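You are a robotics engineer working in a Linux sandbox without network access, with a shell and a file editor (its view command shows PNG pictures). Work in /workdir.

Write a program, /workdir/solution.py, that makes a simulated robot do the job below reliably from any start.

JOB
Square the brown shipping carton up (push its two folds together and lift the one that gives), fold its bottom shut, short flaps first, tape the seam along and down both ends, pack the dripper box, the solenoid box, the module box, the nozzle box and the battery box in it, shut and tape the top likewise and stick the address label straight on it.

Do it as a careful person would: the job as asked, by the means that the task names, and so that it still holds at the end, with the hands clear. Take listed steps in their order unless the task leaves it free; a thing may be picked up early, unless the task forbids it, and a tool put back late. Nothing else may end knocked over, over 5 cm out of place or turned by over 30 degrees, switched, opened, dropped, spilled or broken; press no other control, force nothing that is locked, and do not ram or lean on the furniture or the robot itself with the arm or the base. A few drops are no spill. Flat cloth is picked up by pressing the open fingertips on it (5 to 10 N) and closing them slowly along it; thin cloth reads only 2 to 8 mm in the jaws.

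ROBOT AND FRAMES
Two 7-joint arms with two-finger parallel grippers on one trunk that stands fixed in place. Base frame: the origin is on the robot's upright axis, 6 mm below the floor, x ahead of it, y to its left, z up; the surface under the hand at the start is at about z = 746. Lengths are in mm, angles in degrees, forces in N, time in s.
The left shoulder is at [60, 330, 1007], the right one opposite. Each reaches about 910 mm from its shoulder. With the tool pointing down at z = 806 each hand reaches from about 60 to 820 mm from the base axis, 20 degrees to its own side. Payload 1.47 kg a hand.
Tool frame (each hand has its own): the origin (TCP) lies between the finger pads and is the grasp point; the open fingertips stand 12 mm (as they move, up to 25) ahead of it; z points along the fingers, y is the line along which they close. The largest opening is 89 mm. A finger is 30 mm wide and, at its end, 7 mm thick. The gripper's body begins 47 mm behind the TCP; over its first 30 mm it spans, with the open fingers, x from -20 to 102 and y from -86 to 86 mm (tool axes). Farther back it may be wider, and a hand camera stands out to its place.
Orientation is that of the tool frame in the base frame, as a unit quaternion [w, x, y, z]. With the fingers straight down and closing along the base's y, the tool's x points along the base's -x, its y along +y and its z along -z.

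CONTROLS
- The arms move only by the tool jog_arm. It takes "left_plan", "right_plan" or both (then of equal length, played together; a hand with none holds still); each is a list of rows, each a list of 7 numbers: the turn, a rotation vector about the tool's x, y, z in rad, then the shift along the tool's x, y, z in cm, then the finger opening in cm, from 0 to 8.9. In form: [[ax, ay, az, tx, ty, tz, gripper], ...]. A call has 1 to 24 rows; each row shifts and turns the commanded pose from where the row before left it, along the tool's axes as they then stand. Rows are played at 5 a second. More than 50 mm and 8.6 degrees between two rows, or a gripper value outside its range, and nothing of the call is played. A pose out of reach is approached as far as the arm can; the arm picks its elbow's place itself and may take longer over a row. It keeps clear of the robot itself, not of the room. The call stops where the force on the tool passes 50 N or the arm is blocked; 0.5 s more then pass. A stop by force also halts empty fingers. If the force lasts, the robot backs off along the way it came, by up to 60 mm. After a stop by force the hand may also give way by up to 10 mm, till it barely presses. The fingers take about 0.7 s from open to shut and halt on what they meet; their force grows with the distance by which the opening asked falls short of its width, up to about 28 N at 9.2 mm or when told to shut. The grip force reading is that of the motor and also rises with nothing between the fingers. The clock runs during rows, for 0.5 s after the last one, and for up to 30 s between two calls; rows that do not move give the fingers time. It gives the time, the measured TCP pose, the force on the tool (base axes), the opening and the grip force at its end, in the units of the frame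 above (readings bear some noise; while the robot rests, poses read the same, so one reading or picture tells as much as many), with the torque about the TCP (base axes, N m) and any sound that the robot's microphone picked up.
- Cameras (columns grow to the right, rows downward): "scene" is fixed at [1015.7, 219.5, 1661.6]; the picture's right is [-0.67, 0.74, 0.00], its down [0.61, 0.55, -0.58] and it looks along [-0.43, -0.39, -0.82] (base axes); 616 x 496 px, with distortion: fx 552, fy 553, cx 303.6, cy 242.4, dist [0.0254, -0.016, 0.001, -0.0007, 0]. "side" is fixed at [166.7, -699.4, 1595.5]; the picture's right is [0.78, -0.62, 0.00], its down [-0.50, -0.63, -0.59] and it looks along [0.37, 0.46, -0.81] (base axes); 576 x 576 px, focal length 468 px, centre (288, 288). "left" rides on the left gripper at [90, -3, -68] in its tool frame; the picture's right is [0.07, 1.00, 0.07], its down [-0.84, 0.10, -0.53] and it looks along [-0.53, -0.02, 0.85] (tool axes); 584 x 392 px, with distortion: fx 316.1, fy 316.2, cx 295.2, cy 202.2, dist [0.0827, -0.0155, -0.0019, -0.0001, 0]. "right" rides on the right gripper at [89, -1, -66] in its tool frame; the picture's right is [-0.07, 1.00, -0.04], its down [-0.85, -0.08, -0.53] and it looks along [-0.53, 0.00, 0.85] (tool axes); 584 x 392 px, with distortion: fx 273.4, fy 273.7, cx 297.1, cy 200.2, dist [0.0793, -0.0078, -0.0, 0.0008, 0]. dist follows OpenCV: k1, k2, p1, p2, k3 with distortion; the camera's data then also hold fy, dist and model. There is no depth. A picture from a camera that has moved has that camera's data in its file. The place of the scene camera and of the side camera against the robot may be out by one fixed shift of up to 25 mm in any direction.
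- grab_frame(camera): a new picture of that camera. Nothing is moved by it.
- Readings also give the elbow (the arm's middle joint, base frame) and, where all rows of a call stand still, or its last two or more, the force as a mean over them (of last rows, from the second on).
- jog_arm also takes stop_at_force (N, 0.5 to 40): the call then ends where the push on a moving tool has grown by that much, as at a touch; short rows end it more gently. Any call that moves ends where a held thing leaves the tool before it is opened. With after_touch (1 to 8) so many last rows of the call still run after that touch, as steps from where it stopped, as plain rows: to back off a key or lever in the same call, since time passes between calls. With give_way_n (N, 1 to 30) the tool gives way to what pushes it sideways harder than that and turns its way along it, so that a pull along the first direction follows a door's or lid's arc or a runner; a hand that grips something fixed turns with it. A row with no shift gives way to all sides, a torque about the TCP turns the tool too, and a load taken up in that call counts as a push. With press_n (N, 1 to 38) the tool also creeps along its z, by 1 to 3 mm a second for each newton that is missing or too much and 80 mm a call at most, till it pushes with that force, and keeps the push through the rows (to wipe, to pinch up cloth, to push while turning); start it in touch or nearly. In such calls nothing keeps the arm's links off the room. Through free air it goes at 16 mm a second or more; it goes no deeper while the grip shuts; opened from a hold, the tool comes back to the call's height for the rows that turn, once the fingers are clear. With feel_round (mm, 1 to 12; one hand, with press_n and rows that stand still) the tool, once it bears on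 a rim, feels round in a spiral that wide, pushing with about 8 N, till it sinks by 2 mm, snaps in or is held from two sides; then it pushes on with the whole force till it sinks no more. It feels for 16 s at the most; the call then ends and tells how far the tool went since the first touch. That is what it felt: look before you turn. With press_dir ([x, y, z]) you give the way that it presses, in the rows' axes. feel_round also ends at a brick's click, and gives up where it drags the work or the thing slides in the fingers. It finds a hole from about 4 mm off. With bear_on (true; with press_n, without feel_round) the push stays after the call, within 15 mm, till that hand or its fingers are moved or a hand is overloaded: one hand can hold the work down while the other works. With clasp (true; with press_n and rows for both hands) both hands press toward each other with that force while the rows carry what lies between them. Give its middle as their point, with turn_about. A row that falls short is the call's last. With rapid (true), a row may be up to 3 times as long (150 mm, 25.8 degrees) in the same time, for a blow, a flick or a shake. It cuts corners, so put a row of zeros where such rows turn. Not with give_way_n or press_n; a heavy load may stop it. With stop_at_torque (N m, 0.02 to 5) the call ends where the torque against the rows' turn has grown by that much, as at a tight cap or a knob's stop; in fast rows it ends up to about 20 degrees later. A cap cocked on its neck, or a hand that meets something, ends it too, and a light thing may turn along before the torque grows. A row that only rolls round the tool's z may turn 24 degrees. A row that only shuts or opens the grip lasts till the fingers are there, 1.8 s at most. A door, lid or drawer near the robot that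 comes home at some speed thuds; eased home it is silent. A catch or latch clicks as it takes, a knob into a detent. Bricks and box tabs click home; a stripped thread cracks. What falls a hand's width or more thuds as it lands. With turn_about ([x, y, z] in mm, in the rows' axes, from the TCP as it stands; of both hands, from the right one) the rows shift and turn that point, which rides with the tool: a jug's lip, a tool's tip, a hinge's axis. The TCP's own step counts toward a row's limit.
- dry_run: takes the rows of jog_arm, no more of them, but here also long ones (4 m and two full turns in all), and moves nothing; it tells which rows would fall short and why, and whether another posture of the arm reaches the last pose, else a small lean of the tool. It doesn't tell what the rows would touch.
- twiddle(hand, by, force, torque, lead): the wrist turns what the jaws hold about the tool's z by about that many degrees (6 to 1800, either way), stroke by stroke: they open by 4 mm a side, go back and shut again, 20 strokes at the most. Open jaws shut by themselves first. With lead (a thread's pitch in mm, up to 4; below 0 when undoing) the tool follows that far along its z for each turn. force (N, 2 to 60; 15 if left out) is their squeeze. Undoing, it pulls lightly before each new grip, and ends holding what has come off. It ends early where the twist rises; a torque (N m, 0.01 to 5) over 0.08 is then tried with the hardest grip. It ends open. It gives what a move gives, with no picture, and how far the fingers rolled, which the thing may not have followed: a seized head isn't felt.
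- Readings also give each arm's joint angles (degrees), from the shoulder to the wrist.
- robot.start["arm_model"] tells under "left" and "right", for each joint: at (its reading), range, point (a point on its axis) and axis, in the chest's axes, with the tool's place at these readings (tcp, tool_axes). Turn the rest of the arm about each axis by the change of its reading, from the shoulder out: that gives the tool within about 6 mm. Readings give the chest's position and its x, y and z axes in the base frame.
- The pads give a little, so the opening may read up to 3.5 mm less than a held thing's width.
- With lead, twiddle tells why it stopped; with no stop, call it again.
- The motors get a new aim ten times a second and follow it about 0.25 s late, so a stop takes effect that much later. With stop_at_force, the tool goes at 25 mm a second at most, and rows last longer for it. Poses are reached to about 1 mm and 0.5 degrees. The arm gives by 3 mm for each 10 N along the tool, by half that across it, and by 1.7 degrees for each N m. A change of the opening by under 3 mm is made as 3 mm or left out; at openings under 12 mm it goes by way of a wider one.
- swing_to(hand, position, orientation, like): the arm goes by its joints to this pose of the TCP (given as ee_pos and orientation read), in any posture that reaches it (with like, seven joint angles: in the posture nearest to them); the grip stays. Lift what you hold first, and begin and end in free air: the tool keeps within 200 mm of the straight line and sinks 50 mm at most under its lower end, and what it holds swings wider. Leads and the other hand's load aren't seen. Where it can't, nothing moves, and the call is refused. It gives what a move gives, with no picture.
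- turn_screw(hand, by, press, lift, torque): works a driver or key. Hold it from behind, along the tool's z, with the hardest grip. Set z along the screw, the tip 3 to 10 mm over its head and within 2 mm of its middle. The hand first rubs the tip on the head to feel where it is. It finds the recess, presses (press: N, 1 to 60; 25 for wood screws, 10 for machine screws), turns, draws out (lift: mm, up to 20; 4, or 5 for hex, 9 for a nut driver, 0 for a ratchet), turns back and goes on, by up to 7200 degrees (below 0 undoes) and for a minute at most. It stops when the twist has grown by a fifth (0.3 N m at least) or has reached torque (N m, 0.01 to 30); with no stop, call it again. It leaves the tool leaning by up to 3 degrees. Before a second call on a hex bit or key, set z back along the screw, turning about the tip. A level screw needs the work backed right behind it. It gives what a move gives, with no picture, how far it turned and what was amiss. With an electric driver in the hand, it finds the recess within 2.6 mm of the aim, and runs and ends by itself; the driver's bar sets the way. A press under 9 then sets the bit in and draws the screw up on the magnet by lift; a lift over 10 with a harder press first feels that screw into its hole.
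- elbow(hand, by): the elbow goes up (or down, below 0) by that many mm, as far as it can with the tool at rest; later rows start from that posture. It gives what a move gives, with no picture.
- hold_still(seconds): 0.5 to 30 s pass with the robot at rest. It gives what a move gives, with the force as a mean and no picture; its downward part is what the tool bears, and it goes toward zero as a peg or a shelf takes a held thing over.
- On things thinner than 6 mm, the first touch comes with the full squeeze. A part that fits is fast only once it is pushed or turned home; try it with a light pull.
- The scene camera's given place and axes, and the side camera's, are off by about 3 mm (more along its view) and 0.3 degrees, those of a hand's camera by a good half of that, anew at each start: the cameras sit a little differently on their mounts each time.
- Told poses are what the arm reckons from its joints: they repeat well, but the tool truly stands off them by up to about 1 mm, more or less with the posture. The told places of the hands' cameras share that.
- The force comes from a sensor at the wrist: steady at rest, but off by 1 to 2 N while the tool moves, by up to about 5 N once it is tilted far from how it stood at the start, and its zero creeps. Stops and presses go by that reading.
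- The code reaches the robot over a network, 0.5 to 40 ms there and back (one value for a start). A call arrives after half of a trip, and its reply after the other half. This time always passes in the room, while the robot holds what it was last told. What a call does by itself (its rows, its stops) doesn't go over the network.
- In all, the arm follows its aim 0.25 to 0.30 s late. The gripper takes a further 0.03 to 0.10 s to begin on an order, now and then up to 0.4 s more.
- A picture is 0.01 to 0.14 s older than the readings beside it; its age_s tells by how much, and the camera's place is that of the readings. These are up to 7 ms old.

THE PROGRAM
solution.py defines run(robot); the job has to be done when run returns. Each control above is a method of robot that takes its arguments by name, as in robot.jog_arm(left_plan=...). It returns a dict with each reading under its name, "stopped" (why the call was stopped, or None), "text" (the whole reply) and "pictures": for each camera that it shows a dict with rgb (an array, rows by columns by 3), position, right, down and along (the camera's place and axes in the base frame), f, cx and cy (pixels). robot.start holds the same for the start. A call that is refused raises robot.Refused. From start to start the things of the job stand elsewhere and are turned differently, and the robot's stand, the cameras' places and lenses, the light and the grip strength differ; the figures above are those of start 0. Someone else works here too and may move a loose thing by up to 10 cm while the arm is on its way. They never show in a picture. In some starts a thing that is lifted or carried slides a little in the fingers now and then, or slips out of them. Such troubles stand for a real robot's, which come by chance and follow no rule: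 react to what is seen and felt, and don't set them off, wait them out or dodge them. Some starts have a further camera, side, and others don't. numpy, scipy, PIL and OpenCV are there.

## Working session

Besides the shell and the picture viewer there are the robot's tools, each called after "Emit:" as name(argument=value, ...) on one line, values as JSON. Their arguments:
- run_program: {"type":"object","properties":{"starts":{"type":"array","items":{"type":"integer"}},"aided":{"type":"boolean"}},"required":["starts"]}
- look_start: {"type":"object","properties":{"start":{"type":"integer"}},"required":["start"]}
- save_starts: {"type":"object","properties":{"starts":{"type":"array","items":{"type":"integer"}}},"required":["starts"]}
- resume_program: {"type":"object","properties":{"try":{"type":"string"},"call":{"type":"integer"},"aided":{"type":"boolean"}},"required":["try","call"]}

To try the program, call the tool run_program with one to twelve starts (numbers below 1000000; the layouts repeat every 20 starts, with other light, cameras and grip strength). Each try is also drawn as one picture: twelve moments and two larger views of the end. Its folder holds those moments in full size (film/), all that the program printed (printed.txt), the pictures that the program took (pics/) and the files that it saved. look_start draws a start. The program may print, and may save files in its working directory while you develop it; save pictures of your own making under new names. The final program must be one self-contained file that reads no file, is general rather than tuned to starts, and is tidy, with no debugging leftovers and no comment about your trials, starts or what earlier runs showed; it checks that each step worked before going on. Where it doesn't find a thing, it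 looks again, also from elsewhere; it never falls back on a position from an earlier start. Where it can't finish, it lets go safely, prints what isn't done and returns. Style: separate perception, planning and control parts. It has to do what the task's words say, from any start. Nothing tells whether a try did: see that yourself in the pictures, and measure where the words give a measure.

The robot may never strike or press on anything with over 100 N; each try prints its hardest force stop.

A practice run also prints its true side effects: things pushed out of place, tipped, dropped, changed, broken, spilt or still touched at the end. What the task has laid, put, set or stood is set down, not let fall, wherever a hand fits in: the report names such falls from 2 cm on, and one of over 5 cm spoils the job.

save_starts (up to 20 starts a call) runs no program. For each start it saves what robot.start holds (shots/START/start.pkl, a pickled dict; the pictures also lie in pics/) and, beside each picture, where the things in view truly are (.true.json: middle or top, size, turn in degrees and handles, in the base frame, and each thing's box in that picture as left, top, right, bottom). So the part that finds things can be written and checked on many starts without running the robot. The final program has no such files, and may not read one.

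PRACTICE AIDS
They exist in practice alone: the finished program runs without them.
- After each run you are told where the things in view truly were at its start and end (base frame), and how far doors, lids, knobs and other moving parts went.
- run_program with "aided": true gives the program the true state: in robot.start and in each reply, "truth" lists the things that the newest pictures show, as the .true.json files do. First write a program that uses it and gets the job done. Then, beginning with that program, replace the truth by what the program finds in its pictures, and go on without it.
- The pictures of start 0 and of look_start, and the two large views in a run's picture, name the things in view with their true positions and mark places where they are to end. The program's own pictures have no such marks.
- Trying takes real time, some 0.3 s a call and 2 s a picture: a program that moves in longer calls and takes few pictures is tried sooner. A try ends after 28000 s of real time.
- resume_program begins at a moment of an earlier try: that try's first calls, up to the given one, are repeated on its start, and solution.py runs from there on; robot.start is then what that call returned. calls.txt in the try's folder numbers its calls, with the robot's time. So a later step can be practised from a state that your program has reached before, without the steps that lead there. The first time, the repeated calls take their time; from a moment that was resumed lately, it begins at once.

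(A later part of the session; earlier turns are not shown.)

```bash
cd /workdir && cat parts/20_perception.py
```

```text
# ======================================================================================
# PERCEPTION
# ======================================================================================

def sample_pixels(image, pixels):
    flat = pixels.astype(np.float32).reshape(-1, 2)
    values = cv2.remap(image, np.pad(flat, ((0, -len(flat) % 1024), (0, 0))).reshape(-1, 1024, 2), None, cv2.INTER_LINEAR)
    return values.reshape((-1,) + image.shape[2:])[:len(flat)].reshape(pixels.shape[:-1] + image.shape[2:])


class View:
    """One picture together with the camera that took it."""

    def __init__(self, picture):
        self.rgb = np.asarray(picture["rgb"])
        self.position = vec(*picture["position"])
        self.axes = np.array([picture["right"], picture["down"], picture["along"]], float)
        self.K = np.array([[picture["f"], 0, picture["cx"]],
                           [0, picture.get("fy", picture["f"]), picture["cy"]], [0, 0, 1.]])
        self.distortion = vec(*picture.get("dist", np.zeros(5)))
        red, green, blue = np.log(cv2.GaussianBlur(self.rgb.astype(np.float32), (0, 0), 0.7) + 8).transpose(2, 0, 1)
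        self.tones = np.dstack([(red + green + blue) / 3, red - green, green - blue])
        self.free = np.zeros(self.rgb.shape[:2], np.float32)
        self.masks = None
        self.uncover()

    def depth(self, points):
        return (points - self.position) @ self.axes[2]

    def project(self, points):
        local = (np.asarray(points, float) - self.position) @ self.axes.T
        depth = np.maximum(local[..., 2], 1e-3)
        x, y = local[..., 0] / depth, local[..., 1] / depth
        r2 = np.minimum(x * x + y * y, 2.5)
        k1, k2, p1, p2, k3 = self.distortion
        gain = 1 + r2 * (k1 + r2 * (k2 + r2 * k3))
        x, y = np.clip(x, -9, 9), np.clip(y, -9, 9)
        return np.stack([self.K[0, 0] * (x * gain + 2 * p1 * x * y + p2 * (r2 + 2 * x * x)) + self.K[0, 2],
                         self.K[1, 1] * (y * gain + p1 * (r2 + 2 * y * y) + 2 * p2 * x * y) + self.K[1, 2]], -1)

    def rays(self, pixels):
        flat = cv2.undistortPoints(np.asarray(pixels, float).reshape(-1, 1, 2), self.K, self.distortion).reshape(-1, 2)
        return np.column_stack([flat, np.ones(len(flat))]) @ self.axes

    def on_level(self, pixels, z):
        rays = self.rays(pixels)
        return self.position + rays * ((z - self.position[2]) / rays[:, 2:])

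    def sample(self, points, image):
        """An image of the picture's size at an array of points."""
        return sample_pixels(image, self.project(points))

    def sees(self, points):
        return self.sample(points, self.free) > 0.99

    def uncover(self):
        self.free[2:-2, 2:-2] = 1

    def cover(self, blocks):
        """Mark what some blocks hide."""
        for block in blocks:
            points = block._replace(half=block.half + 2).points(25)
            points = points[self.depth(points) > 25]
            if len(points) > 2:
                cv2.fillConvexPoly(self.free, cv2.convexHull(self.project(points).astype(np.int32)), 0)


def level_grid(origin, yaw, along, across):
    """Points on the level of the origin, by their distances along a heading and to its left."""
    return origin + np.asarray(along)[:, None, None] * heading(yaw) + np.asarray(across)[None, :, None] * heading(yaw + 90)


Edge = namedtuple("Edge", "yaw distance")


def bench_edge(views, level, yaws, distances):
    """The line, by its outward heading and its distance from the robot, past which warm wood gives way to grey; or None."""
    found = []
    for yaw in yaws:
        grid = level_grid(Z * level, yaw, distances, np.arange(-1000, 1000, 16))
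        total = np.zeros(len(distances) - 3)
        for view in views:
            warmth, seen = view.sample(grid, view.tones)[..., 1:].sum(-1), view.sees(grid)
            beyond = np.maximum.accumulate(np.where(seen, warmth, -1)[::-1])[::-1]
            grey = beyond < min(np.percentile(view.tones[view.free > 0, 1:].sum(-1), 10) + 0.16, 0.33)
            total += (np.clip(warmth[:-3] - beyond[3:], 0, 0.15) * (seen[:-3] & seen[3:] & grey[3:])).sum(1)
            total[:-9] -= 0.02 * (~grey[12:]).sum(1)
        total = ndimage.uniform_filter1d(total, 3)
        found.append((total.max(), Edge(yaw, distances[total.argmax():][:4].mean())))
    strength, edge = max(found)
    return edge if strength > 0.6 else None


def bench_end(views, level):
    return bench_edge(views, level, np.arange(56, 125.), np.arange(350, 1000, 4.))


def find_bench(views, level):
    """The bench, from its left end and its front edge."""
    end = bench_end(views, level)
    front = end and bench_edge(views, level, end.yaw + np.arange(85, 96.), np.arange(-560, -120, 4.))
    if not front:
        raise Failed("an edge of the bench is not to be seen")
    return spanning((-front.distance, 730 - front.distance), (end.distance - 1400, end.distance), (level - 100, level),
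                    R=rot(Z, front.yaw - 180))
```

```bash
cd /workdir && sed -i 's/return edge if strength > 0.6 else None/return edge if strength > 0.8 else None/' parts/20_perception.py && cat parts/55_lookout.py
```

```text
BENCH_UNDER_SHOULDERS = 267     # a first guess, good to some cm; the height is then felt
WALL_GAP = 51                   # from the bench's left end to the wall
SURVEY_SPOTS = ((RIGHT, 510, -530), (RIGHT, 480, -220), (LEFT, 350, 60), (LEFT, 490, 210))
FURTHER_SPOTS = ((LEFT, 340, 250), (RIGHT, 350, -90), (RIGHT, 640, -350), (LEFT, 640, 100), (RIGHT, 400, -620), (LEFT, 480, 320))


class Lookout:
    """Takes the hands' cameras to the things, and keeps the scene up to date."""

    def __init__(self, hands, scene):
        self.hands, self.scene = hands, scene

    def picture(self, hand, target, reach, slant=0.0, bias=np.zeros(3)):
        """A picture of a point from above, slanting away from the shoulder at least as much as asked."""
        away = unit(at_height(target - self.hands.planner.arms[hand].shoulder, 0))
        self.hands.approach(hand, [[pose] for more in (0, 0.25, 0.6)
                                   for pose in viewing_poses(target, reach, away * (slant + more) + bias - Z, self.hands.aim[hand])])
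        return self.hands.look(hand)

    def pictures(self, hand, target, reach, slant=0.0, bias=np.zeros(3)):
        """One picture of a point, then further ones from elsewhere for as long as they are wanted."""
        for farther, aside in ((0, 0 * X), (60, 0.3 * Y), (60, -0.3 * Y), (130, 0.25 * X)):
            with contextlib.suppress(NoWay):
                yield self.picture(hand, target, reach + farther, slant, bias + aside)

    def overviews(self, spots):
        for hand, x, y in spots:
            with contextlib.suppress(NoWay):
                yield self.picture(hand, vec(x, y, self.scene.level), 470, bias=X * (x - 390) / 650)

    # ---- the whole bench ----

    def note_all(self, views):
        """Find all things in some views; returns the names of those that are not to be seen."""
        scene, level = self.scene, self.scene.level
        bench = scene.bench = find_bench(views, level)
        label, gun = find_label(views, bench), find_gun(views, level)
        found = {"carton": find_flat_carton(views, level), "gun": gun, "leaflet": find_leaflet(views, bench),
                 "label": label, "feeder": label and feeder_under(label),
                 **{name: find_box(views, name, level, [gun] if gun else []) for name in BOX_SIZES}}
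        scene.obstacles.update({name: block for name, block in found.items() if block},
                               bench=bench._replace(half=bench.half + (10, 300, 0)),
                               wall=spanning((-3000, 3000), (bench.half[1] + WALL_GAP, 3000), (0, 3000), bench.centre, bench.R),
                               back=spanning((bench.half[0], 3000), (-3000, 3000), (0, 3000), bench.centre, bench.R))
        return [name for name, block in found.items() if not block]

    def feel_level(self, views):
        """The height of the bench, by a touch on a bare spot of it."""
        hands = self.hands
        for spot in free_spots(self.scene.bench, self.scene.things(), vec(500, -100, 0), 45)[:120:4]:
            hand, patch = LEFT if spot[1] > 0 else RIGHT, Block(spot, np.eye(3), vec(30, 30, 0)).points(6)
            if norm(spot - hands.planner.arms[hand].shoulder) > 720 or share(views, "wood", patch) < 0.97:
                continue
            poses = [tip_pose(spot, R) for R in upright_turns(hands.aim[hand])]
            try:
                pose = poses[hands.approach(hand, [from_above(pose, 120) for pose in poses], ("bench",))]
            except NoWay:
                continue
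            hands.move({hand: shifted(pose, Z * 35)})
            touched = hands.move({hand: shifted(pose, -Z * 35)}, step=2, touch=3)
            level = hands.pose(hand).p[2] - tip_reach(0)
            hands.shift(hand, Z * 120)
            if touched:
                return level
        raise Failed("the height of the bench cannot be felt")

    def find_wall(self, views):
        """The wall stands just past the bench's left end. The left arm keeps still till that is found."""
        level = self.scene.level
        further = self.pictures(RIGHT, vec(480, 420, level), 620, 1.0)
        while not (end := bench_end(views, level)) and (view := next(further, None)):
            views.append(view)
        if not end:
            raise Failed("the end of the bench is not to be seen")
        return spanning((end.distance + WALL_GAP - 10, 3000), (-3000, 3000), (0, 3000), R=rot(Z, end.yaw))

    def survey(self):
        hands, scene = self.hands, self.scene
        level = scene.level = hands.planner.arms[LEFT].shoulder[2] - BENCH_UNDER_SHOULDERS
        scene.obstacles.update(bench=spanning((0, 3000), (-3000, 3000), (0, level + 110)),
                               back=spanning((620, 3000), (-3000, 3000), (0, level + 300)))
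        views = [hands.look(hand) for hand in OTHER]
        scene.obstacles["wall"] = self.find_wall(views)
        views += self.overviews(SURVEY_SPOTS)
        self.note_all(views)
        scene.level = self.feel_level(views)
        further = self.overviews(FURTHER_SPOTS)
        while (missing := self.note_all(views)) and (view := next(further, None)):
            views.append(view)
        if set(missing) - {"leaflet"}:
            raise Failed("not to be seen: " + ", ".join(missing))

    # ---- single things ----

    def locate(self, name, find, free_hands, reach=320):
        """Look closely at a thing where it was last seen; if it is gone, look around for it."""
        def close_look(target):
            hand = min(free_hands, key=lambda hand: norm(target - self.hands.planner.arms[hand].shoulder) + 150 * OUTWARD[hand])
            if OTHER[hand] in free_hands and norm((self.hands.pose(OTHER[hand]).p - target)[:2]) < 200:
                hand = OTHER[hand]
            return next(filter(None, map(find, self.pictures(hand, target, reach))), None)

        target = self.scene.obstacles[name].centre
        spots = [spot for spot in SURVEY_SPOTS[::-1] + FURTHER_SPOTS if spot[0] in free_hands]
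        thing = close_look(target) or next(filter(None, map(find, self.overviews(spots))), None)
        if not thing:
            raise Failed(f"the {name} is not to be seen")
        if norm(thing.centre - target) > 70:
            thing = close_look(thing.centre) or thing
        self.scene.obstacles[name] = thing
        return thing

    def flat_carton(self):
        return self.locate("carton", lambda view: find_flat_carton([view], self.scene.level), [RIGHT], 430)

    def gun(self):
        def find(view):
            return next(filter(None, (find_gun([view], self.scene.level, rest) for rest in GUN_RESTS)), None)

        return self.locate("gun", find, [RIGHT], 340)

    def hub_side(self, gun):
        """The way that a standing gun's red hub faces. On the other side the plate hides half of it."""
        side = np.sign(gun.R[:, 2] @ (self.hands.planner.arms[RIGHT].shoulder - gun.centre))
        facing, ring = side * gun.R[:, 2], gun.outward(GUN_ROLL + circle(24) + side * 26 * Z)
        view = self.picture(RIGHT, ring.mean(0), 280, bias=-0.6 * facing)
        return facing if share([view], "red", ring) > 0.75 else -facing

    def label(self):
        label = self.locate("label", lambda view: find_label([view], self.scene.bench), [LEFT], 280)
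        self.scene.obstacles["feeder"] = feeder_under(label)
        return label

    def box(self, name):
        """Glare can wash out a box's colour, so it is fitted to two pictures from different sides."""
        views = []

        def find(view):
            view.cover([self.scene.obstacles["carton"]])
            views.append(view)
            return len(views) > 1 and find_box(views[-2:], name, self.scene.level, [self.scene.obstacles["gun"]])

        return self.locate(name, find, list(OTHER))

    def carton(self, hand, *states):
        """Find the erect carton anew, in one of some states; returns the picture and the angle by which the walls are askew."""
        scene, bulk = self.scene, self.scene.obstacles["carton"]
        if "tube" in states:
            views = self.pictures(hand, bulk.at(-40, 0, bulk.half[2]), 340, bias=bulk.R[:, 0] * 0.65)
        else:
            views = self.pictures(hand, bulk.at(0, 0, bulk.half[2]), 300, 0.22)
        for view in views:
            if found := find_carton(view, states, scene.carton):
                scene.note_carton(found[0], "taped" in states)
                return view, found[1]
        raise Failed(f"the carton is not to be seen as it should be now ({states[0]})")

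    def packed(self, hand, names):
        """Look into the carton and note where some boxes lie in it."""
        scene, names = self.scene, list(names)
        first = self.carton(hand, "open")[0]
        floor = scene.carton.centre[2] + Packing.FLOOR
        for view in itertools.chain([first], self.pictures(hand, scene.carton.centre, 400)):
            for name in list(names):
                box = find_box([view], name, floor, [scene.obstacles["gun"]])
                if box and scene.in_carton(box):
                    scene.packed[name] = box
                    names.remove(name)
            if not names:
                return
        raise Failed(f"the {names[0]} box is not to be seen in the carton")

    def tape_holds(self):
        """Whether the flaps stay shut, with tape along the seam and down both ends."""
        view = self.carton(LEFT, "taped")[0]
        carton = self.scene.carton
        u, n = carton.R[:, 0], carton.R[:, 1]
        checks = [shows_tape(view, (carton.at(-102, 0, LID), carton.at(102, 0, LID)), n)]
        for hand, side in OUTWARD.items():
            tab = carton.at(side * END, 0, LID - 12), carton.at(side * END, 0, LID - 45)
            with contextlib.suppress(NoWay):
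                checks.append(shows_tape(self.picture(hand, tab[0], 260, bias=-side * u * 0.7), tab, n))
        return all(checks)
```

```bash
cd /workdir && cat parts/60_job.py parts/70_run.py
```

```text
# ======================================================================================
# THE JOB
# ======================================================================================

class Job:
    """The steps of the job. Each looks first, acts, and checks what came of it."""

    def __init__(self, hands):
        self.hands, self.scene = hands, Scene(hands.planner)
        self.lookout = Lookout(hands, self.scene)
        self.unloaded, self.gun_home = {}, None
        self.upright = set()        # the hands whose flap has not been bent yet

    def steps(self):
        return [("survey the bench", partial(self.insist, self.lookout.survey)), ("square the carton", self.square),
                ("stand the carton up", self.stand_up), ("fold the bottom shut", partial(self.fold, 120, 3)),
                ("tape the bottom", self.tape), ("turn the carton over", self.turn_over),
                *[(f"pack the {name} box", partial(self.pack, name)) for name in BOX_SIZES],
                ("fold the top shut", partial(self.fold, 104, 9)), ("tape the top", self.tape),
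                ("stick the label on", self.stick_label)]

    def clear_hands(self, hands=(LEFT, RIGHT)):
        for hand in hands:
            self.hands.withdraw(hand, self.scene.level + 270)

    def insist(self, action, mend=None, hands=(LEFT, RIGHT), tries=3):
        """Do something; if it fails, take the hands clear, mend what has to be mended, and begin it anew."""
        for _ in range(tries - 1):
            try:
                return action()
            except Failed as trouble:
                print(f"trying again: {trouble}")
                self.clear_hands(hands)
                if mend:
                    mend()
        return action()

    def set_down(self, hand, pose, touch=3, early=30):
        """Lower a held thing to a pose, or till it stands a little `early`, and let go of it."""
        hands = self.hands
        if not hands.move({hand: shifted(pose, -Z * 14)}, step=10, touch=touch) or hands.pose(hand).p[2] > pose.p[2] + early:
            raise Failed(f"the {hands.loads[hand].name} does not come to stand where it should")
        hands.unload(hand)
        hands.grip(hand, pose.g)

    def put_on_bench(self, hand, pose, touch=3):
        self.hands.reach(hand, [from_above(pose)], NEAR_THINGS)
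        self.set_down(hand, pose, touch, 90)
        self.hands.move({hand: from_above(pose)[0]})

    def put_back(self, hand):
        name, source, grasp = self.hands.loads[hand]
        home = self.gun_home if name == "gun" else source
        self.put_on_bench(hand, source.relative_to(grasp).carrier(home.centre, home.R, max(grasp.g + 10, 56)), 7)

    def let_go(self):
        """Put back whatever is still held, and take the hands clear."""
        self.clear_hands()
        for hand in list(self.hands.loads):
            with contextlib.suppress(Failed):
                self.put_back(hand)

    def press_along(self, paths, force, travel, step):
        """Bear down at the start of paths, given by hand, and keep that depth along them."""
        hands = self.hands
        for hand in paths:
            hands.bear(hand, -Z, force, self.unloaded[hand], travel)
        hands.move({hand: [shifted(pose, hands.aim[hand].p - path[0].p) for pose in path[1:]]
                    for hand, path in paths.items()}, step=step)

    def tare(self, *hands):
        self.unloaded.update({hand: self.hands.force(hand) for hand in hands})

    def check_clasp(self, carton):
        if min((self.hands.force(hand) - self.unloaded[hand]) @ carton.R[:, 0] * OUTWARD[hand] for hand in OTHER) < 3.5:
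            raise Failed("the hands have no hold of the carton")

    # ---- erecting and turning the carton ----

    def put_aside(self, name):
        box = self.lookout.box(name)
        self.move_box(name, box, [(99, LEFT, (0, 0))], box.centre + Y * 330)

    def make_room_for(self, plan, wanted):
        """The choice that a plan makes. As long as its margin is scant, boxes are first moved out of the way."""
        rated = plan()
        for name in self.scene.boxes_in_the_way():
            if rated[0] < 10:
                with contextlib.suppress(Failed):
                    self.insist(partial(self.put_aside, name), self.let_go)
                self.let_go()
                rated = plan()
        return chosen([rated], wanted)

    def drag(self, flat):
        (reach, slide, leave), goal = self.make_room_for(partial(self.scene.dragging, flat), "room to square the carton")
        self.hands.approach_both(whole([reach, slide, leave]), NEAR_THINGS)
        self.hands.play(reach)
        self.tare(LEFT, RIGHT)
        self.press_along(slide.paths, 8, 20, slide.step)
        self.hands.play(leave)
        self.scene.obstacles["carton"] = goal
        self.hands.park(LEFT)

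    def open_up(self):
        hands, scene = self.hands, self.scene
        for drags_left in (3, 2, 1, 0):
            flat = self.lookout.flat_carton()
            margin, plan = scene.squaring(flat)
            if margin > 2 * drags_left:
                break
            if not drags_left:
                raise Failed("the carton does not come to lie where it can be squared")
            self.drag(flat)
        stages, tube = plan
        hands.approach_both(whole(stages), NEAR_THINGS)
        if hands.play(*stages[:2]):
            raise Failed("a finger has met something beside the fold")
        self.tare(LEFT, RIGHT)
        hands.play(stages[2])
        self.check_clasp(flat)
        hands.play(*stages[3:-1])
        hands.wait(14)
        hands.play(stages[-1])
        scene.note_carton(tube)
        if abs(self.lookout.carton(LEFT, "tube")[1]) > 14:
            raise Failed("the carton does not stay square")

    def square(self):
        self.insist(self.open_up)

    def tip(self, goal, turn):
        hands, start = self.hands, self.scene.carton
        stages = chosen([self.scene.tipping(start, goal, turn)], "room to clasp the carton")
        reach, squeeze, carry, land, release, leave = stages
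        hands.approach_both(whole(stages), NEAR_THINGS)
        if hands.play(reach):
            raise Failed("a hand has met something beside the carton")
        self.tare(LEFT, RIGHT)
        hands.play(squeeze)
        self.check_clasp(start)
        hands.play(carry, land)
        hands.move({hand: shifted(hands.aim[hand], goal.R[:, 0] * OUTWARD[hand] * 6) for hand in OTHER}, step=3)
        hands.play(release, leave)
        self.scene.note_carton(goal)

    def tip_from(self, state, goal, turn, check=None):
        """Tip the carton; if it gets away or falls back as it was, find it again."""
        scene, height = self.scene, self.scene.carton.centre[2]

        def action():
            self.tip(goal, turn)
            if check:
                check()

        def mend():
            scene.note_carton(carton_at(scene.carton.centre, height, scene.carton.yaw), state == "taped")
            self.lookout.carton(LEFT, state)

        self.insist(action, mend)

    def stand_up(self):
        place = self.make_room_for(self.scene.standing_place, "place to work on the carton")
        self.tip_from("tube", place, 90, partial(self.lookout.carton, RIGHT, "open"))

    def look_in(self):
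        self.hands.park(RIGHT)
        self.lookout.carton(LEFT, "open")

    def turn_over(self):
        lying, upright, turn = self.make_room_for(self.scene.turning, "room to turn the carton over")
        self.tip_from("taped", lying, turn)
        self.tip_from("mouth away" if turn < 0 else "mouth near", upright, turn, self.look_in)

    # ---- shutting and taping ----

    def lead_flaps(self, paths):
        """From above, lead flaps along paths, given by hand; bear down on the edges of those that stand upright."""
        hands, first = self.hands, 2
        self.tare(*paths)
        hands.move({hand: path[1] for hand, path in paths.items()}, step=8)
        if self.upright & paths.keys():
            self.press_along({hand: path[1:6] for hand, path in paths.items()}, 12, 7, 9)
            self.upright, first = self.upright - paths.keys(), 6
        hands.move({hand: path[first:] for hand, path in paths.items()}, step=9)

    def fold_short(self, crease_angle, crease_time):
        hands, flaps = self.hands, Flaps(self.scene.carton)
        paths = {hand: flaps.short(hand, crease_angle) for hand in OTHER}
        hands.approach_both(paths, NEAR_CARTON)
        self.lead_flaps(paths)
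        hands.wait(crease_time)
        hands.move({hand: flaps.off_short(hand, crease_angle) for hand in OTHER})

    def fold_long(self):
        """Fold the long flaps over the short ones. The left hand is left holding them."""
        hands, flaps, touched = self.hands, Flaps(self.scene.carton), (*NEAR_CARTON, LEFT, RIGHT)
        hands.approach(LEFT, [flaps.left_path()], touched, self.scene.taping(flaps.carton)[1])
        over, high, low, down = (flaps.across_short(above) for above in (135, 60, 15, -7))
        hands.approach(RIGHT, [[over, down, over] + flaps.near()], touched, hands.bulk(LEFT, flaps.far()))
        upright = LEFT in self.upright
        if upright:
            hands.move({RIGHT: shifted(down, Z * 65)})
            hands.move({RIGHT: down}, step=10)
        self.lead_flaps({LEFT: flaps.far()[:-3]})
        if upright:
            hands.move({RIGHT: [low, high, over]}, step=25)
        hands.move({LEFT: flaps.far()[-3:]}, step=9)
        hands.bear(LEFT, -Z, 12, self.unloaded[LEFT], 20)

        hands.move({RIGHT: flaps.near()[0]})
        self.lead_flaps({RIGHT: flaps.near()})
        hands.bear(RIGHT, -Z, 10, self.unloaded[RIGHT], 14)
        hands.move({LEFT: flaps.to_seam()}, step=15)
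        hands.bear(LEFT, -Z, 13, self.unloaded[LEFT], 22)
        hands.shift(RIGHT, Z * 70 + flaps.u * 40)
        self.scene.note_carton(flaps.carton, shut=True)
        self.lookout.carton(RIGHT, "shut", "taped")

    def find_rim(self):
        if self.upright:
            with contextlib.suppress(Failed):
                self.lookout.carton(RIGHT, "open")

    def fold(self, crease_angle, crease_time):
        for action in (partial(self.fold_short, crease_angle, crease_time), self.fold_long):
            self.upright = set(OTHER)
            self.insist(action, self.find_rim)

    def lead_gun(self, spots, away):
        hands, paths = self.hands, list(fingertip_paths(spots, unit(away)))
        path = paths[hands.approach(RIGHT, paths, ("gun",))][1:]
        self.tare(RIGHT)
        hands.move({RIGHT: shifted(path[0], Z * 5)}, step=10)
        self.press_along({RIGHT: path}, 6, 18, 6)

    def lay_gun_anew(self, gun):
        hands, hoists = self.hands, list(gun_hoists(gun))
        paths = [path + gun_landings(self.gun_home, side)[-1] for side, path in hoists] + [path for _, path in hoists]
        side, (_, grasp, *lift) = hoists[hands.approach(RIGHT, paths, ("gun", "bench")) % len(hoists)]
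        self.grip_gun(grasp)
        hands.grip(RIGHT, hands.width(RIGHT) - 4.5)
        hands.load(RIGHT, "gun", gun_balls(gun_hanging(side)))
        hands.move({RIGHT: lift}, step=14)
        landings = gun_landings(self.gun_home, side) + gun_landings(gun, -side * np.sign(gun.R[2, 2]))
        _, *descent, rest = landings[hands.approach(RIGHT, landings, ("bench",))]
        hands.move({RIGHT: descent}, step=7)
        hands.move({RIGHT: rest}, step=10, touch=11)
        hands.unload(RIGHT)
        self.scene.obstacles["gun"] = self.gun_home
        hands.grip(RIGHT, grasp.g)
        hands.shift(RIGHT, Z * 100, step=20)

    def right_gun(self, gun):
        away = at_height(gun.centre - self.hands.planner.arms[RIGHT].shoulder, 0)
        if abs(gun.R[2, 2]) < 0.5:
            self.lead_gun(gun_tipping(gun, self.lookout.hub_side(gun)), away)
        elif norm(away) > 650:
            self.lead_gun([(gun.at(20, 5, 0) + Z * 28 - unit(away) * nearer, Z) for nearer in (0, norm(away) - 585)], away)
        else:
            self.lay_gun_anew(gun)

    def approach_gun(self):
        """Bring the hand over the gun; returns the gun and the grasp. If a fall has left it lying badly, that is mended first."""
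        for _ in range(4):
            gun = self.lookout.gun()
            if gun.R[2, 2] < -0.5:
                grasps = gun_grasps(gun)
                with contextlib.suppress(NoWay):
                    return gun, grasps[self.hands.approach(RIGHT, [from_above(pose) for pose in grasps], ("gun", "bench"))]
            if not self.gun_home:
                break
            self.right_gun(gun)
        raise Failed("the tape gun does not lie so that it can be taken")

    def grip_gun(self, grasp, gun=None):
        """Go down to a grasp and close on the handle; if the gun is given, look first whether it is still there."""
        hands = self.hands
        if hands.move({RIGHT: grasp}, step=10, touch=8):
            raise Failed("the fingers have come down on the tape gun")
        if gun and norm(gun_offset(hands.look(RIGHT), gun)) > 14:
            raise Failed("the tape gun has been moved")
        if not 12 < hands.grip(RIGHT, 0) < 32:
            hands.grip(RIGHT, grasp.g)
            raise Failed("the fingers have missed the tape gun")

    def take_gun(self):
        hands, (gun, grasp) = self.hands, self.approach_gun()
        self.grip_gun(grasp, gun)
        hands.load(RIGHT, "gun", gun_balls(gun_as_held()))
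        self.gun_home = self.gun_home or gun
        hands.shift(RIGHT, Z * 12, step=3)
        hands.shift(RIGHT, Z * 100, step=25)

    def present_gun(self):
        """Bring the gun to the start of its run, and return that run for the gun as it sits in the fingers."""
        hands, carton, held = self.hands, self.scene.carton, gun_as_held()
        if RIGHT not in hands.loads:
            self.take_gun()
        hands.approach(RIGHT, [TapeRun(carton, held).path()], (*NEAR_CARTON, LEFT), hands.bulk(LEFT, [Flaps(carton).on_corner(0)]))
        _, gun, grasp = hands.loads[RIGHT]
        held, play = gun.relative_to(grasp), GUN_REST - math.degrees(math.acos(-grasp.R[2, 2]))
        along, _, droop = gun_offset(hands.look(RIGHT), held.carried_by(hands.pose(RIGHT)))
        if abs(along) > 14 or droop > play + 8:
            self.put_back(RIGHT)
            raise Failed("the tape gun has slid in the fingers")
        return TapeRun(carton, drooped(held, along, 0, (droop + play) / 2))

    def return_gun(self):
        if RIGHT in self.hands.loads:
            self.put_back(RIGHT)
        gun = self.lookout.gun()
        if self.gun_home and (norm(gun.centre - self.gun_home.centre) > 30 or angle_between(gun.R, self.gun_home.R) > 18):
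            self.take_gun()
            raise Failed("the tape gun is not back in its place")
        self.gun_home = None

    def tidy_gun(self):
        """Put the gun back. If it is out of the hand but cannot be brought to its place, the job can still go on."""
        try:
            self.insist(self.return_gun, tries=4)
        except Failed as trouble:
            if RIGHT in self.hands.loads:
                raise
            print(f"not done: put the tape gun back ({trouble})")
            self.clear_hands()

    def roll_along(self, path, push=-Z, force=8.5):
        """Lead the gun's roller along the board. The tape takes only under a firm push, so that is mended before each stretch."""
        hands = self.hands
        for before, pose in zip(path, path[1:]):
            hands.bear(RIGHT, push, force, self.unloaded[RIGHT], 12)
            hands.move({RIGHT: shifted(pose, hands.aim[RIGHT].p - before.p)}, step=7)

    def lay_tape(self):
        hands, flaps = self.hands, Flaps(self.scene.carton)
        way = self.insist(self.present_gun, hands=[RIGHT], tries=4)
        hands.bear(LEFT, -Z, 20, self.unloaded[LEFT], 16)

        hands.move({RIGHT: way.lead_in()}, step=25)
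        self.tare(RIGHT)
        hands.bear(RIGHT, way.ahead, 6.5, self.unloaded[RIGHT], 32)
        self.roll_along(way.climb(), way.ahead, 6.5)
        hands.move({RIGHT: way.onto_lid(way.place(hands.aim[RIGHT])[0])}, step=6)
        self.roll_along(way.first_half())

        hands.move({LEFT: flaps.to_corner()}, step=18)
        hands.bear(LEFT, -Z, 20, self.unloaded[LEFT], 26)
        self.roll_along(way.second_half())
        hands.move({RIGHT: way.round_edge(way.place(hands.aim[RIGHT])[1])}, step=7)
        self.tare(RIGHT)
        hands.bear(RIGHT, -way.ahead, 7, self.unloaded[RIGHT], 32)
        self.roll_along(way.descent(), -way.ahead, 7.5)
        hands.move({RIGHT: way.cut()}, step=20)
        hands.move({LEFT: flaps.on_corner(90)})

        self.tidy_gun()
        if not self.lookout.tape_holds():
            raise Failed("the tape does not lie along the seam and down both ends")

    def hold_shut_again(self):
        self.tidy_gun()
        self.insist(self.fold_long)

    def tape(self):
        self.insist(self.lay_tape, self.hold_shut_again)

    # ---- packing ----

    def lift_box(self, name, hand, grasp):
        hands, box = self.hands, self.scene.obstacles[name]
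        hands.reach(hand, [from_above(grasp)], NEAR_THINGS)
        hands.move({hand: shifted(grasp, Z * 50)})
        if hands.move({hand: grasp}, step=10, touch=6):
            raise Failed(f"the fingers have come down on something at the {name} box")
        if not box_lies_at(hands.look(hand), name, box, self.scene.things(name)):
            raise Failed(f"the {name} box has been moved")
        held = box.relative_to(grasp)
        if not hands.grip_gently(hand, 2 * np.abs(held.R[1]) @ held.half):
            hands.grip(hand, grasp.g)
            raise Failed(f"the fingers have missed the {name} box")
        hands.load(hand, name, np.array([[*held.at(side * held.half[0] / 2, 0, 0), 34] for side in (-1, 1)]))
        hands.shift(hand, Z * 10, step=5)
        hands.shift(hand, Z * 100, step=30)

    def move_box(self, name, box, holds, near):
        hand, grasp, pose = self.scene.relay(name, box, holds, near)
        self.lift_box(name, hand, grasp)
        self.put_on_bench(hand, pose)

    def take_box(self, name):
        """Lift a box with a grip that suits packing; one that lies awkwardly is first moved to a better place."""
        scene = self.scene
        box = self.lookout.box(name)
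        holds = scene.packing_holds(box)
        if first_good(scene.packing_grips(name, box, holds), 10)[0] < 3:
            self.move_box(name, box, holds, scene.carton.at(-250, -40, 0))
            box = self.lookout.box(name)
        self.lift_box(name, *chosen(scene.packing_grips(name, box, holds), f"way to take the {name} box", 10))

    def bring_in(self, name):
        """Set a box into the carton, unless it has slipped into it."""
        hands, scene = self.hands, self.scene
        if hands.loads:
            scene.spare += 2.5
            self.lookout.packed(next(iter(hands.loads)), scene.packed)
        elif not scene.in_carton(scene.obstacles[name]):
            self.take_box(name)
        for hand, (_, box, grasp) in list(hands.loads.items()):
            overhead, pose = chosen([scene.setting(hand, box.relative_to(grasp))], f"room for the {name} box in the carton")
            hands.reach(hand, [[overhead, pose]], NEAR_CARTON)
            self.set_down(hand, pose)
            hands.shift(hand, Z * 42, step=10)
            hands.move({hand: overhead})

    def pack(self, name):
        hands, scene = self.hands, self.scene
        scene.spare = 0
        self.insist(partial(self.bring_in, name), tries=5)
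        del scene.obstacles[name]
        nearest = min(OTHER, key=lambda hand: norm(hands.pose(hand).p - scene.carton.centre))
        self.insist(partial(self.lookout.packed, nearest, [name]))

    # ---- labelling ----

    def take_label(self):
        hands, label = self.hands, self.lookout.label()
        back = -label.R[:, 0]
        paths = ranked(self.scene.label_paths(self.scene.carton))
        _, before, grasp = paths[hands.reach(LEFT, paths, NEAR_LABEL)]
        hands.move({LEFT: before})
        if hands.move({LEFT: grasp}, step=10, touch=6):
            hands.move({LEFT: before})
            raise Failed("the fingers have met the label feeder")
        hands.grip(LEFT, 0)
        hands.load(LEFT, "label", np.array([(x, 0, z, 32) for x in (-25, 25) for z in (45, 95)]))
        hands.shift(LEFT, (back + Z) * 30, step=4)
        hands.shift(LEFT, back * 20 + Z * 90, step=15)
        if share([hands.look(LEFT)], "white", Block(label.at(10, 0, 0), label.R, vec(30, 40, 0)).points(8)) > 0.4:
            hands.unload(LEFT)
            raise Failed("the label has stayed on the feeder")

    def press_label(self, way, along, across=0):
        self.hands.move({RIGHT: [shifted(self.hands.aim[RIGHT], Z * 12), way.pressing(along, across, 12), way.pressing(along, across)]}, step=15)
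        self.hands.bear(RIGHT, -Z, 9, self.unloaded[RIGHT], 12)

    def stick_label(self):
        hands, scene = self.hands, self.scene
        self.insist(self.take_label, hands=[LEFT])
        flip = np.sign(hands.loads[LEFT].grasp.R[2, 1])
        ways = [Labelling(scene.carton, side, flip) for side in (-1, 1)]
        way = ways[hands.reach(LEFT, [way.path() for way in ways], NEAR_CARTON)]
        hands.approach(RIGHT, [[way.pressing(120, 0, 70), way.pressing(38), way.pressing(-38)]],
                       (*NEAR_CARTON, LEFT), hands.bulk(LEFT, way.laying()))
        self.tare(RIGHT)
        hands.move({LEFT: way.laying()}, step=8)
        self.press_label(way, 38)
        self.press_label(way, 10)
        hands.unload(LEFT)
        hands.move({LEFT: way.leaving()}, step=8)
        for along, across in ((-38, 0), (-38, 30), (0, 30), (38, 30), (38, -30), (0, -30), (-38, -30)):
            self.press_label(way, along, across)
        hands.shift(RIGHT, Z * 90)
        if not label_lies_at(self.lookout.picture(RIGHT, way.place.centre, 280), way.place):
            raise Failed("the label does not lie straight on the carton")



def run(robot):
    job = Job(Hands(robot))
    steps = job.steps()
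    for index, (_, step) in enumerate(steps):
        try:
            step()
        except (Failed, robot.Refused) as trouble:
            job.let_go()
            print(f"gave up: {trouble}")
            print("not done: " + "; ".join(name for name, _ in steps[index:]))
            return
    job.clear_hands()
    print("the carton is packed, taped and labelled")
```

```bash
cd /workdir && grep -n "mind_wall" -r parts | head; cat parts/50_control.py; cat b; cat mk
```

```text
parts/30_planning.py:122:    def mind_wall(self, bulk):
parts/50_control.py:91:            self.planner.mind_wall(self.bulk(LEFT))
# ======================================================================================
# CONTROL
# ======================================================================================

class NoWay(Failed):
    """An arm cannot get to where it is wanted."""


Load = namedtuple("Load", "name source grasp")
Load.__doc__ = "A thing in a hand: its block as it lay, and the pose and width with which it was gripped."


class Hands:
    """Moves the two hands by poses in the base frame and keeps their readings."""

    # ahead of the base, to its left, and over the shoulder
    PARKING = {LEFT: ((410, 330, 90), (410, 230, 90), (380, 330, 330), (380, 250, 450)),
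               RIGHT: ((410, -450, 90), (410, -300, 90), (280, -660, 90))}

    def __init__(self, robot):
        self.robot = robot
        self.reading = robot.start
        self.planner = MotionPlanner(robot.start)
        self.aim = {hand: opened(self.pose(hand), WIDE) for hand in OTHER}
        self.loads = {}

    def call(self, control, **arguments):
        reply = getattr(self.robot, control)(**arguments)
        if "left_ee_pos" in reply:
            self.reading = reply
        return reply

    def pose(self, hand):
        w, x, y, z = self.reading[hand + "_orientation"]
        return Pose(vec(*self.reading[hand + "_ee_pos"]), Rotation.from_quat([x, y, z, w]).as_matrix(), self.width(hand))

    def width(self, hand):
        return float(self.reading[hand + "_width"])

    def force(self, hand):
        return vec(*self.reading[hand + "_wrist_force"])

    def joints(self, hand):
        return vec(*self.reading[hand + "_joint angles"])

    def bulk(self, hand, path=None):
        """The room that an arm takes up now, or will take up on a path."""
        q = self.joints(hand)[None]
        if path is None:
            return self.planner.bulk(hand, q, self.width(hand))
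        return self.planner.bulk(hand, self.planner.arms[hand].follow(q, self.planner.rows(path))[0][0], path[-1].g)

    def view(self, picture):
        """A picture, with the parts marked that show the robot itself."""
        view = View(picture)
        for hand in OTHER:
            pose, (centres, radii, _) = self.pose(hand), self.bulk(hand)
            view.cover(block.carried_by(pose) for block in hand_blocks(pose.g))
            view.cover(Block(centres[0, i], view.axes.T, vec(1, 1, 0.5) * radii[i]) for i in range(len(Arm.ARM_RADII)))
        return view

    def look(self, camera):
        return self.view(self.call("grab_frame", camera=camera)["pictures"][camera])

    def wait(self, seconds):
        self.call("hold_still", seconds=float(seconds))

    def resync(self, hand):
        self.aim[hand] = opened(self.pose(hand), self.aim[hand].g)

    @staticmethod
    def row(start, goal):
        twist = Rotation.from_matrix(start.R.T @ goal.R).as_rotvec()
        return [*twist.tolist(), *(start.R.T @ (goal.p - start.p) / 10).tolist(), float(goal.g) / 10]

    def load(self, hand, name, balls):
        """Note that a hand has gripped one of the obstacles; balls in the tool's frame cover it from now on."""
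        self.loads[hand] = Load(name, self.planner.obstacles.pop(name), opened(self.aim[hand], self.width(hand)))
        self.planner.loads[hand] = balls

    def unload(self, hand):
        """Note that what a hand held now lies under it."""
        name, source, grasp = self.loads.pop(hand)
        now = source.relative_to(grasp).carried_by(self.pose(hand))
        self.planner.obstacles[name] = Block(at_height(now.centre, source.centre[2]), rot(Z, now.yaw - source.yaw) @ source.R, source.half)
        self.planner.loads[hand] = None

    def check(self, trouble):
        """Raise what has gone wrong in a move. Fingers that only pressed on a thing may report it lost, which is harmless."""
        if "blocked" in trouble or "leant on" in trouble:
            self.planner.mind_wall(self.bulk(LEFT))
        lost = "left the tool" in trouble
        for hand, load in list(self.loads.items()):
            if lost and f"({OTHER[hand]} hand)" not in trouble or max(self.width(hand), 6) < load.grasp.g - 3:
                self.unload(hand)
                raise Failed(f"the {load.name} has slipped out of the fingers")
        if trouble and not lost:
            raise Failed(trouble)

    def move(self, paths, step=40.0, touch=None):
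        """Play paths, given by hand, at `step` mm a row. With `touch`, stop at that force and tell so.

        A hand that carries a load keeps its grip, whatever opening the poses have.
        """
        paths = {hand: [path] if isinstance(path, Pose) else path for hand, path in paths.items()}
        for hand in paths.keys() & self.loads.keys():
            paths[hand] = [opened(pose, self.aim[hand].g) for pose in paths[hand]]
        rows = densify(self.aim, paths, step, 8)
        options = {} if touch is None else {"stop_at_force": float(touch)}
        count = len(next(iter(rows.values())))
        size = math.ceil(count / math.ceil(count / 24))
        for first in range(0, count, size):
            part = {hand: [self.aim[hand]] + rows[hand][first:first + size] for hand in paths}
            plans = {hand + "_plan": list(map(self.row, poses, poses[1:])) for hand, poses in part.items()}
            reply = self.call("jog_arm", **plans, **options)
            self.aim.update({hand: poses[-1] for hand, poses in part.items()})
            trouble = reply["stopped"] or next((key for key in reply if "out of reach" in key or "leant on" in key), "")
            aims = dict(self.aim)
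            for hand in OTHER if trouble else ():
                self.resync(hand)
            if touch and ("as much as was asked" in trouble or "force on the tool" in trouble):
                return True
            self.check(trouble)
            if trouble:
                played = first + int(re.search(r"row (\d+)", trouble)[1]) - 1
                return self.move({**aims, **{hand: rows[hand][played:] for hand in paths}}, step, touch)
        return False

    def play(self, *stages):
        """Play stages one after the other, and tell whether a touch ended them."""
        return any(self.move(stage.paths, step=stage.step, touch=stage.touch) for stage in stages)

    def bear(self, hand, direction, force, unloaded, travel):
        """Creep till a hand pushes with a force. Unlike a stop at a touch, this keeps the other hand's push."""
        start = self.pose(hand).p
        for _ in range(16):
            missing = force - (unloaded - self.force(hand)) @ direction
            if abs(missing) < 0.2 * force:
                return
            if (self.pose(hand).p - start) @ direction > travel - 2:
                break
            self.shift(hand, direction * (3.0 if missing > 0.85 * force else np.clip(missing / 1.8, -4, 4)))
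        raise Failed(f"the {hand} hand finds nothing firm to press on")

    def shift(self, hand, by, **options):
        return self.move({hand: shifted(self.aim[hand], by)}, **options)

    def grip(self, hand, opening):
        self.move({hand: [opened(self.aim[hand], opening)] * 2})
        return self.width(hand)

    def grip_gently(self, hand, width):
        """Close on a thing of about this width with some 12 N; tells whether it is there."""
        asked = width - 2
        while self.grip(hand, asked) > width - 9:
            if self.width(hand) - asked > 4:
                return self.width(hand) < width + 7
            asked = self.width(hand) - 5.5
        return False

    def settle(self, hand, pose):
        """In free air, take out what the hand stands off a pose."""
        actual = self.pose(hand)
        if norm(actual.p - pose.p) > 1.3 or angle_between(actual.R, pose.R) > 0.6 or self.aim[hand].g != pose.g:
            self.resync(hand)
            self.move({hand: pose})

    def swing(self, hand, goal):
        """Go to a posture by the joints, in stretches short enough to be foreseen; tells whether it got there."""
        start = self.joints(hand)
        length = np.abs((goal - start) * (1, 1, 1, 1, 0.7, 0.7, 0.4)).max()
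        if length < 32:
            place, turn = self.planner.arms[hand].forward(goal)[:2]
            x, y, z, w = Rotation.from_matrix(turn).as_quat().tolist()
            with contextlib.suppress(self.robot.Refused):
                reply = self.call("swing_to", hand=hand, position=place.tolist(), orientation=[w, x, y, z], like=goal.tolist())
                self.resync(hand)
                self.check(reply["stopped"] or "")
                if not reply["stopped"]:
                    return np.abs(self.joints(hand) - goal).max() < 15
        return length > 10 and self.swing(hand, (start + goal) / 2) and self.swing(hand, goal)

    def approach(self, hand, paths, touched=(), beside=None, again=True):
        """Bring a hand through free air to the start of one of some paths, in a posture that suits all of it.

        `beside` is where the other arm will be meanwhile, if not where it is. Returns the path's index.
        """
        planner, other, start = self.planner, self.bulk(OTHER[hand]), self.joints(hand)
        beside = beside or other.padded(20)
        for index, path in enumerate(paths):
            way = planner.straight_way(hand, self.joints(hand), self.aim[hand], path, other, beside, touched)
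            if way:
                self.move({hand: way}, step=45)
                self.settle(hand, path[0])
                return index
        for index, path in enumerate(paths):
            for trail in planner.best_trails(hand, path, self.joints(hand), beside, touched)[0][:4]:
                way = planner.joint_way(hand, self.joints(hand), trail[0], self.width(hand), other)
                if way and all(self.swing(hand, posture) for posture in way):
                    self.settle(hand, path[0])
                    return index
        if again and norm(self.joints(hand) - start) > 5:
            return self.approach(hand, paths, touched, beside, False)
        raise NoWay(f"the {hand} arm finds no clear way")

    def park(self, hand, beside=None):
        """Take a hand out of the other's way, up and to its own side."""
        here, level = self.aim[hand], Z * self.planner.arms[hand].shoulder
        turns = sorted((frame(X * lean - Z, heading(yaw)) for lean in (0, 0.5, 2) for yaw in range(0, 360, 45)),
                       key=lambda R: angle_between(R, here.R))
        self.approach(hand, [[Pose(level + spot, R, here.g)] for spot in self.PARKING[hand] for R in turns[:8]], (), beside)

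    def reach(self, hand, paths, touched=()):
        """Like `approach`, but the other hand is idle and makes way if it has to."""
        try:
            return self.approach(hand, paths, touched)
        except NoWay:
            bulks = (self.planner.expected_bulk(hand, path, self.joints(hand), touched) for path in paths)
            self.park(OTHER[hand], next((bulk.padded(30) for bulk in bulks if bulk), None))
            return self.approach(hand, paths, touched)

    def withdraw(self, hand, height):
        """Raise a hand straight up to a height, or as far as it gets."""
        self.resync(hand)
        with contextlib.suppress(Failed):
            self.shift(hand, Z * max(height - self.aim[hand].p[2], 1), step=20)

    def approach_both(self, paths, touched=()):
        """Bring both hands to the starts of paths that they are to play together."""
        touched = (*touched, LEFT, RIGHT)
        for first, clear_away in ((LEFT, False), (RIGHT, False), (LEFT, True), (RIGHT, True)):
            second = OTHER[first]
            expected = self.planner.expected_bulk(second, paths[second], self.joints(second), touched)
            if expected is None:
                break
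            try:
                if clear_away:
                    self.park(second)
                self.approach(first, [paths[first]], touched, expected)
                self.approach(second, [paths[second]], touched, self.bulk(first, paths[first]))
                return
            except NoWay:
                continue
        raise NoWay("the arms find no clear way")

#!/bin/bash
# [UNTIL=word] ./b "devfile ..." [try call]...   (several pairs: the one that matches robot.start is taken)
D=$1; shift; L=""; while [ $# -gt 1 ]; do L="$L('$1', $2), "; shift 2; done
( cat parts/*.py; echo "RESUMES = [$L]; RESUME = ('', 0); UNTIL = '$UNTIL'"; cat parts_dev/dev.py parts_dev/main.py; for f in $D; do cat parts_dev/$f.py; done ) > solution.py; python3 -m py_compile solution.py
#!/bin/bash
# mk k... : mock (k<20 plain, <1000 disturbed, >=1000 mixed layouts); prints only what went wrong
cp solution.py /tmp/keep.py; ./b mockjob; mv solution.py /tmp/mocksol.py; cp /tmp/keep.py solution.py
printf '%s\n' "$@" | xargs -P 2 -I{} sh -c 'OMP_NUM_THREADS=1 OPENBLAS_NUM_THREADS=1 timeout 400 python3 mock.py {} > /tmp/mk{}.txt 2>&1'
python3 - "$@" <<'P'
import sys,re
ok=0
for k in sys.argv[1:]:
    t=open(f'/tmp/mk{k}.txt').read(); good='label on' in t; ok+=good
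    ex=[re.sub(r':\d+|insist > |_approach > |> approach ','',re.sub(r':\d+','',l))[4:130] for l in t.splitlines() if l.startswith('EXC')]
    ag=sorted({l[14:50] for l in t.splitlines() if l.startswith('trying') and 'been moved' not in l}); hit=[l.split(' ',2)[2] for l in t.splitlines() if ' HIT ' in l]
    if not good or ag or hit: print(k,'ok' if good else 'FAIL '+(ex[0] if ex else t[-100:]),ag if good and ag else '',hit[:2] or '')
print(ok,'of',len(sys.argv)-1)
P
```

```bash
cd /workdir; ./b "" && time timeout 570 ./mk 60 61 62 63 64 65 66 67 68 69 70 71 72 73 74 75 76 77 78 79
```

```text
75 ok ['left hand out of reach'] 
20 of 20
real	5m13.400s
user	9m13.938s
sys	0m4.003s
```

```bash
cd /workdir && cat parts_dev/main.py | head -60; UNTIL=squa ./b ""
```

```text
def start_job(b):
    j = Job(b); j.done = []
    if b.jobstate: j.__dict__.update(b.jobstate[0]); j.scene.__dict__.update(b.jobstate[1])
    b.job = j; return j
def main(b):
    j = start_job(b)
    for name, step in j.steps():
        if name in j.done: continue
        try: step()
        except Failed:
            print('EXC', ' > '.join(f'{f.name}:{f.lineno}' for f in traceback.extract_tb(sys.exc_info()[2])[1:]), repr(sys.exc_info()[1])[:300], f'#{b.n}')
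            if not MOCK: j.let_go()
            return
        j.done.append(name); print(f"== #{b.n} cpu{time.process_time():.0f} {name}" if MOCK else f"#{b.n} {name.replace(' the', '').replace('pack ', '')[:4]};", end='\n' if MOCK else ' ')
        if UNTIL and UNTIL in name: return
    j.clear_hands()
_chosen = chosen
def chosen(rated, wanted, enough=14):
    t = time.process_time(); m, c = first_good(rated, enough); bl = [x for x in ([c] if isinstance(c, Block) else c or []) if isinstance(x, Block)]
    if m < 9 or bl and (MOCK or m < 14) or 'hold' in wanted: print('  chose', wanted[:14], round(m), bl and (bl[-1].centre[:2].round().tolist(), round(bl[-1].yaw)) or '')
    return _chosen([(m, c)], wanted)
_fc, _f1, _q = find_carton, fit_carton, []
def fit_carton(*a):
    r = _f1(*a); _q.append(r[0]); return r
def find_carton(view, states, guess):
    _q.clear(); state = states[0]; r = _fc(view, states, guess); d = r and ((r[0].centre - guess.centre) @ guess.R)[:2]
    if not r or max(_q[:len(states)]) < .70 or norm(d) > (20 if state == 'tube' else 10) or abs(r[1]) > (8 if state == 'tube' else 3): print('  fit', state, np.round(_q, 2).tolist(), d, r and np.array([r[0].yaw - guess.yaw, r[1]]))
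    return r
_fg = gun_offset
def gun_offset(view, gun):
    r = _fg(view, gun)
    if norm(r) > 8: print('  gun', r)
    return r
_un = Hands.unload; _ld = Hands.load
def _inhand(s, hand, name):
    t = s.T.get({'gun': 'red tape gun', 'label': 'address label'}.get(name, name + ' box'))
    return t and name in BOX_SIZES and [(vec(*t['centre']) - s.pose(hand).p) @ s.pose(hand).R]
def _load(s, hand, name, balls): _ld(s, hand, name, balls); s.S['in'] = _inhand(s, hand, name)
def _unload(s, hand):
    a, c = s.S.get('in'), _inhand(s, hand, s.loads[hand].name)
    if a and c and norm(a[0] - c[0]) > 3 and not MOCK: print(f'  #{s.n} slid', c[0] - a[0])
    _un(s, hand)
Hands.load, Hands.unload = _load, _unload
import builtins
_said = {}
def print(*a, **k):
    key = re.sub(r'[^a-zA-Z]', '', ' '.join(map(str, a))); _said[key] = _said.get(key, 0) + 1
    if MOCK or _said[key] <= 2 or k: builtins.print(*a, **k)
```

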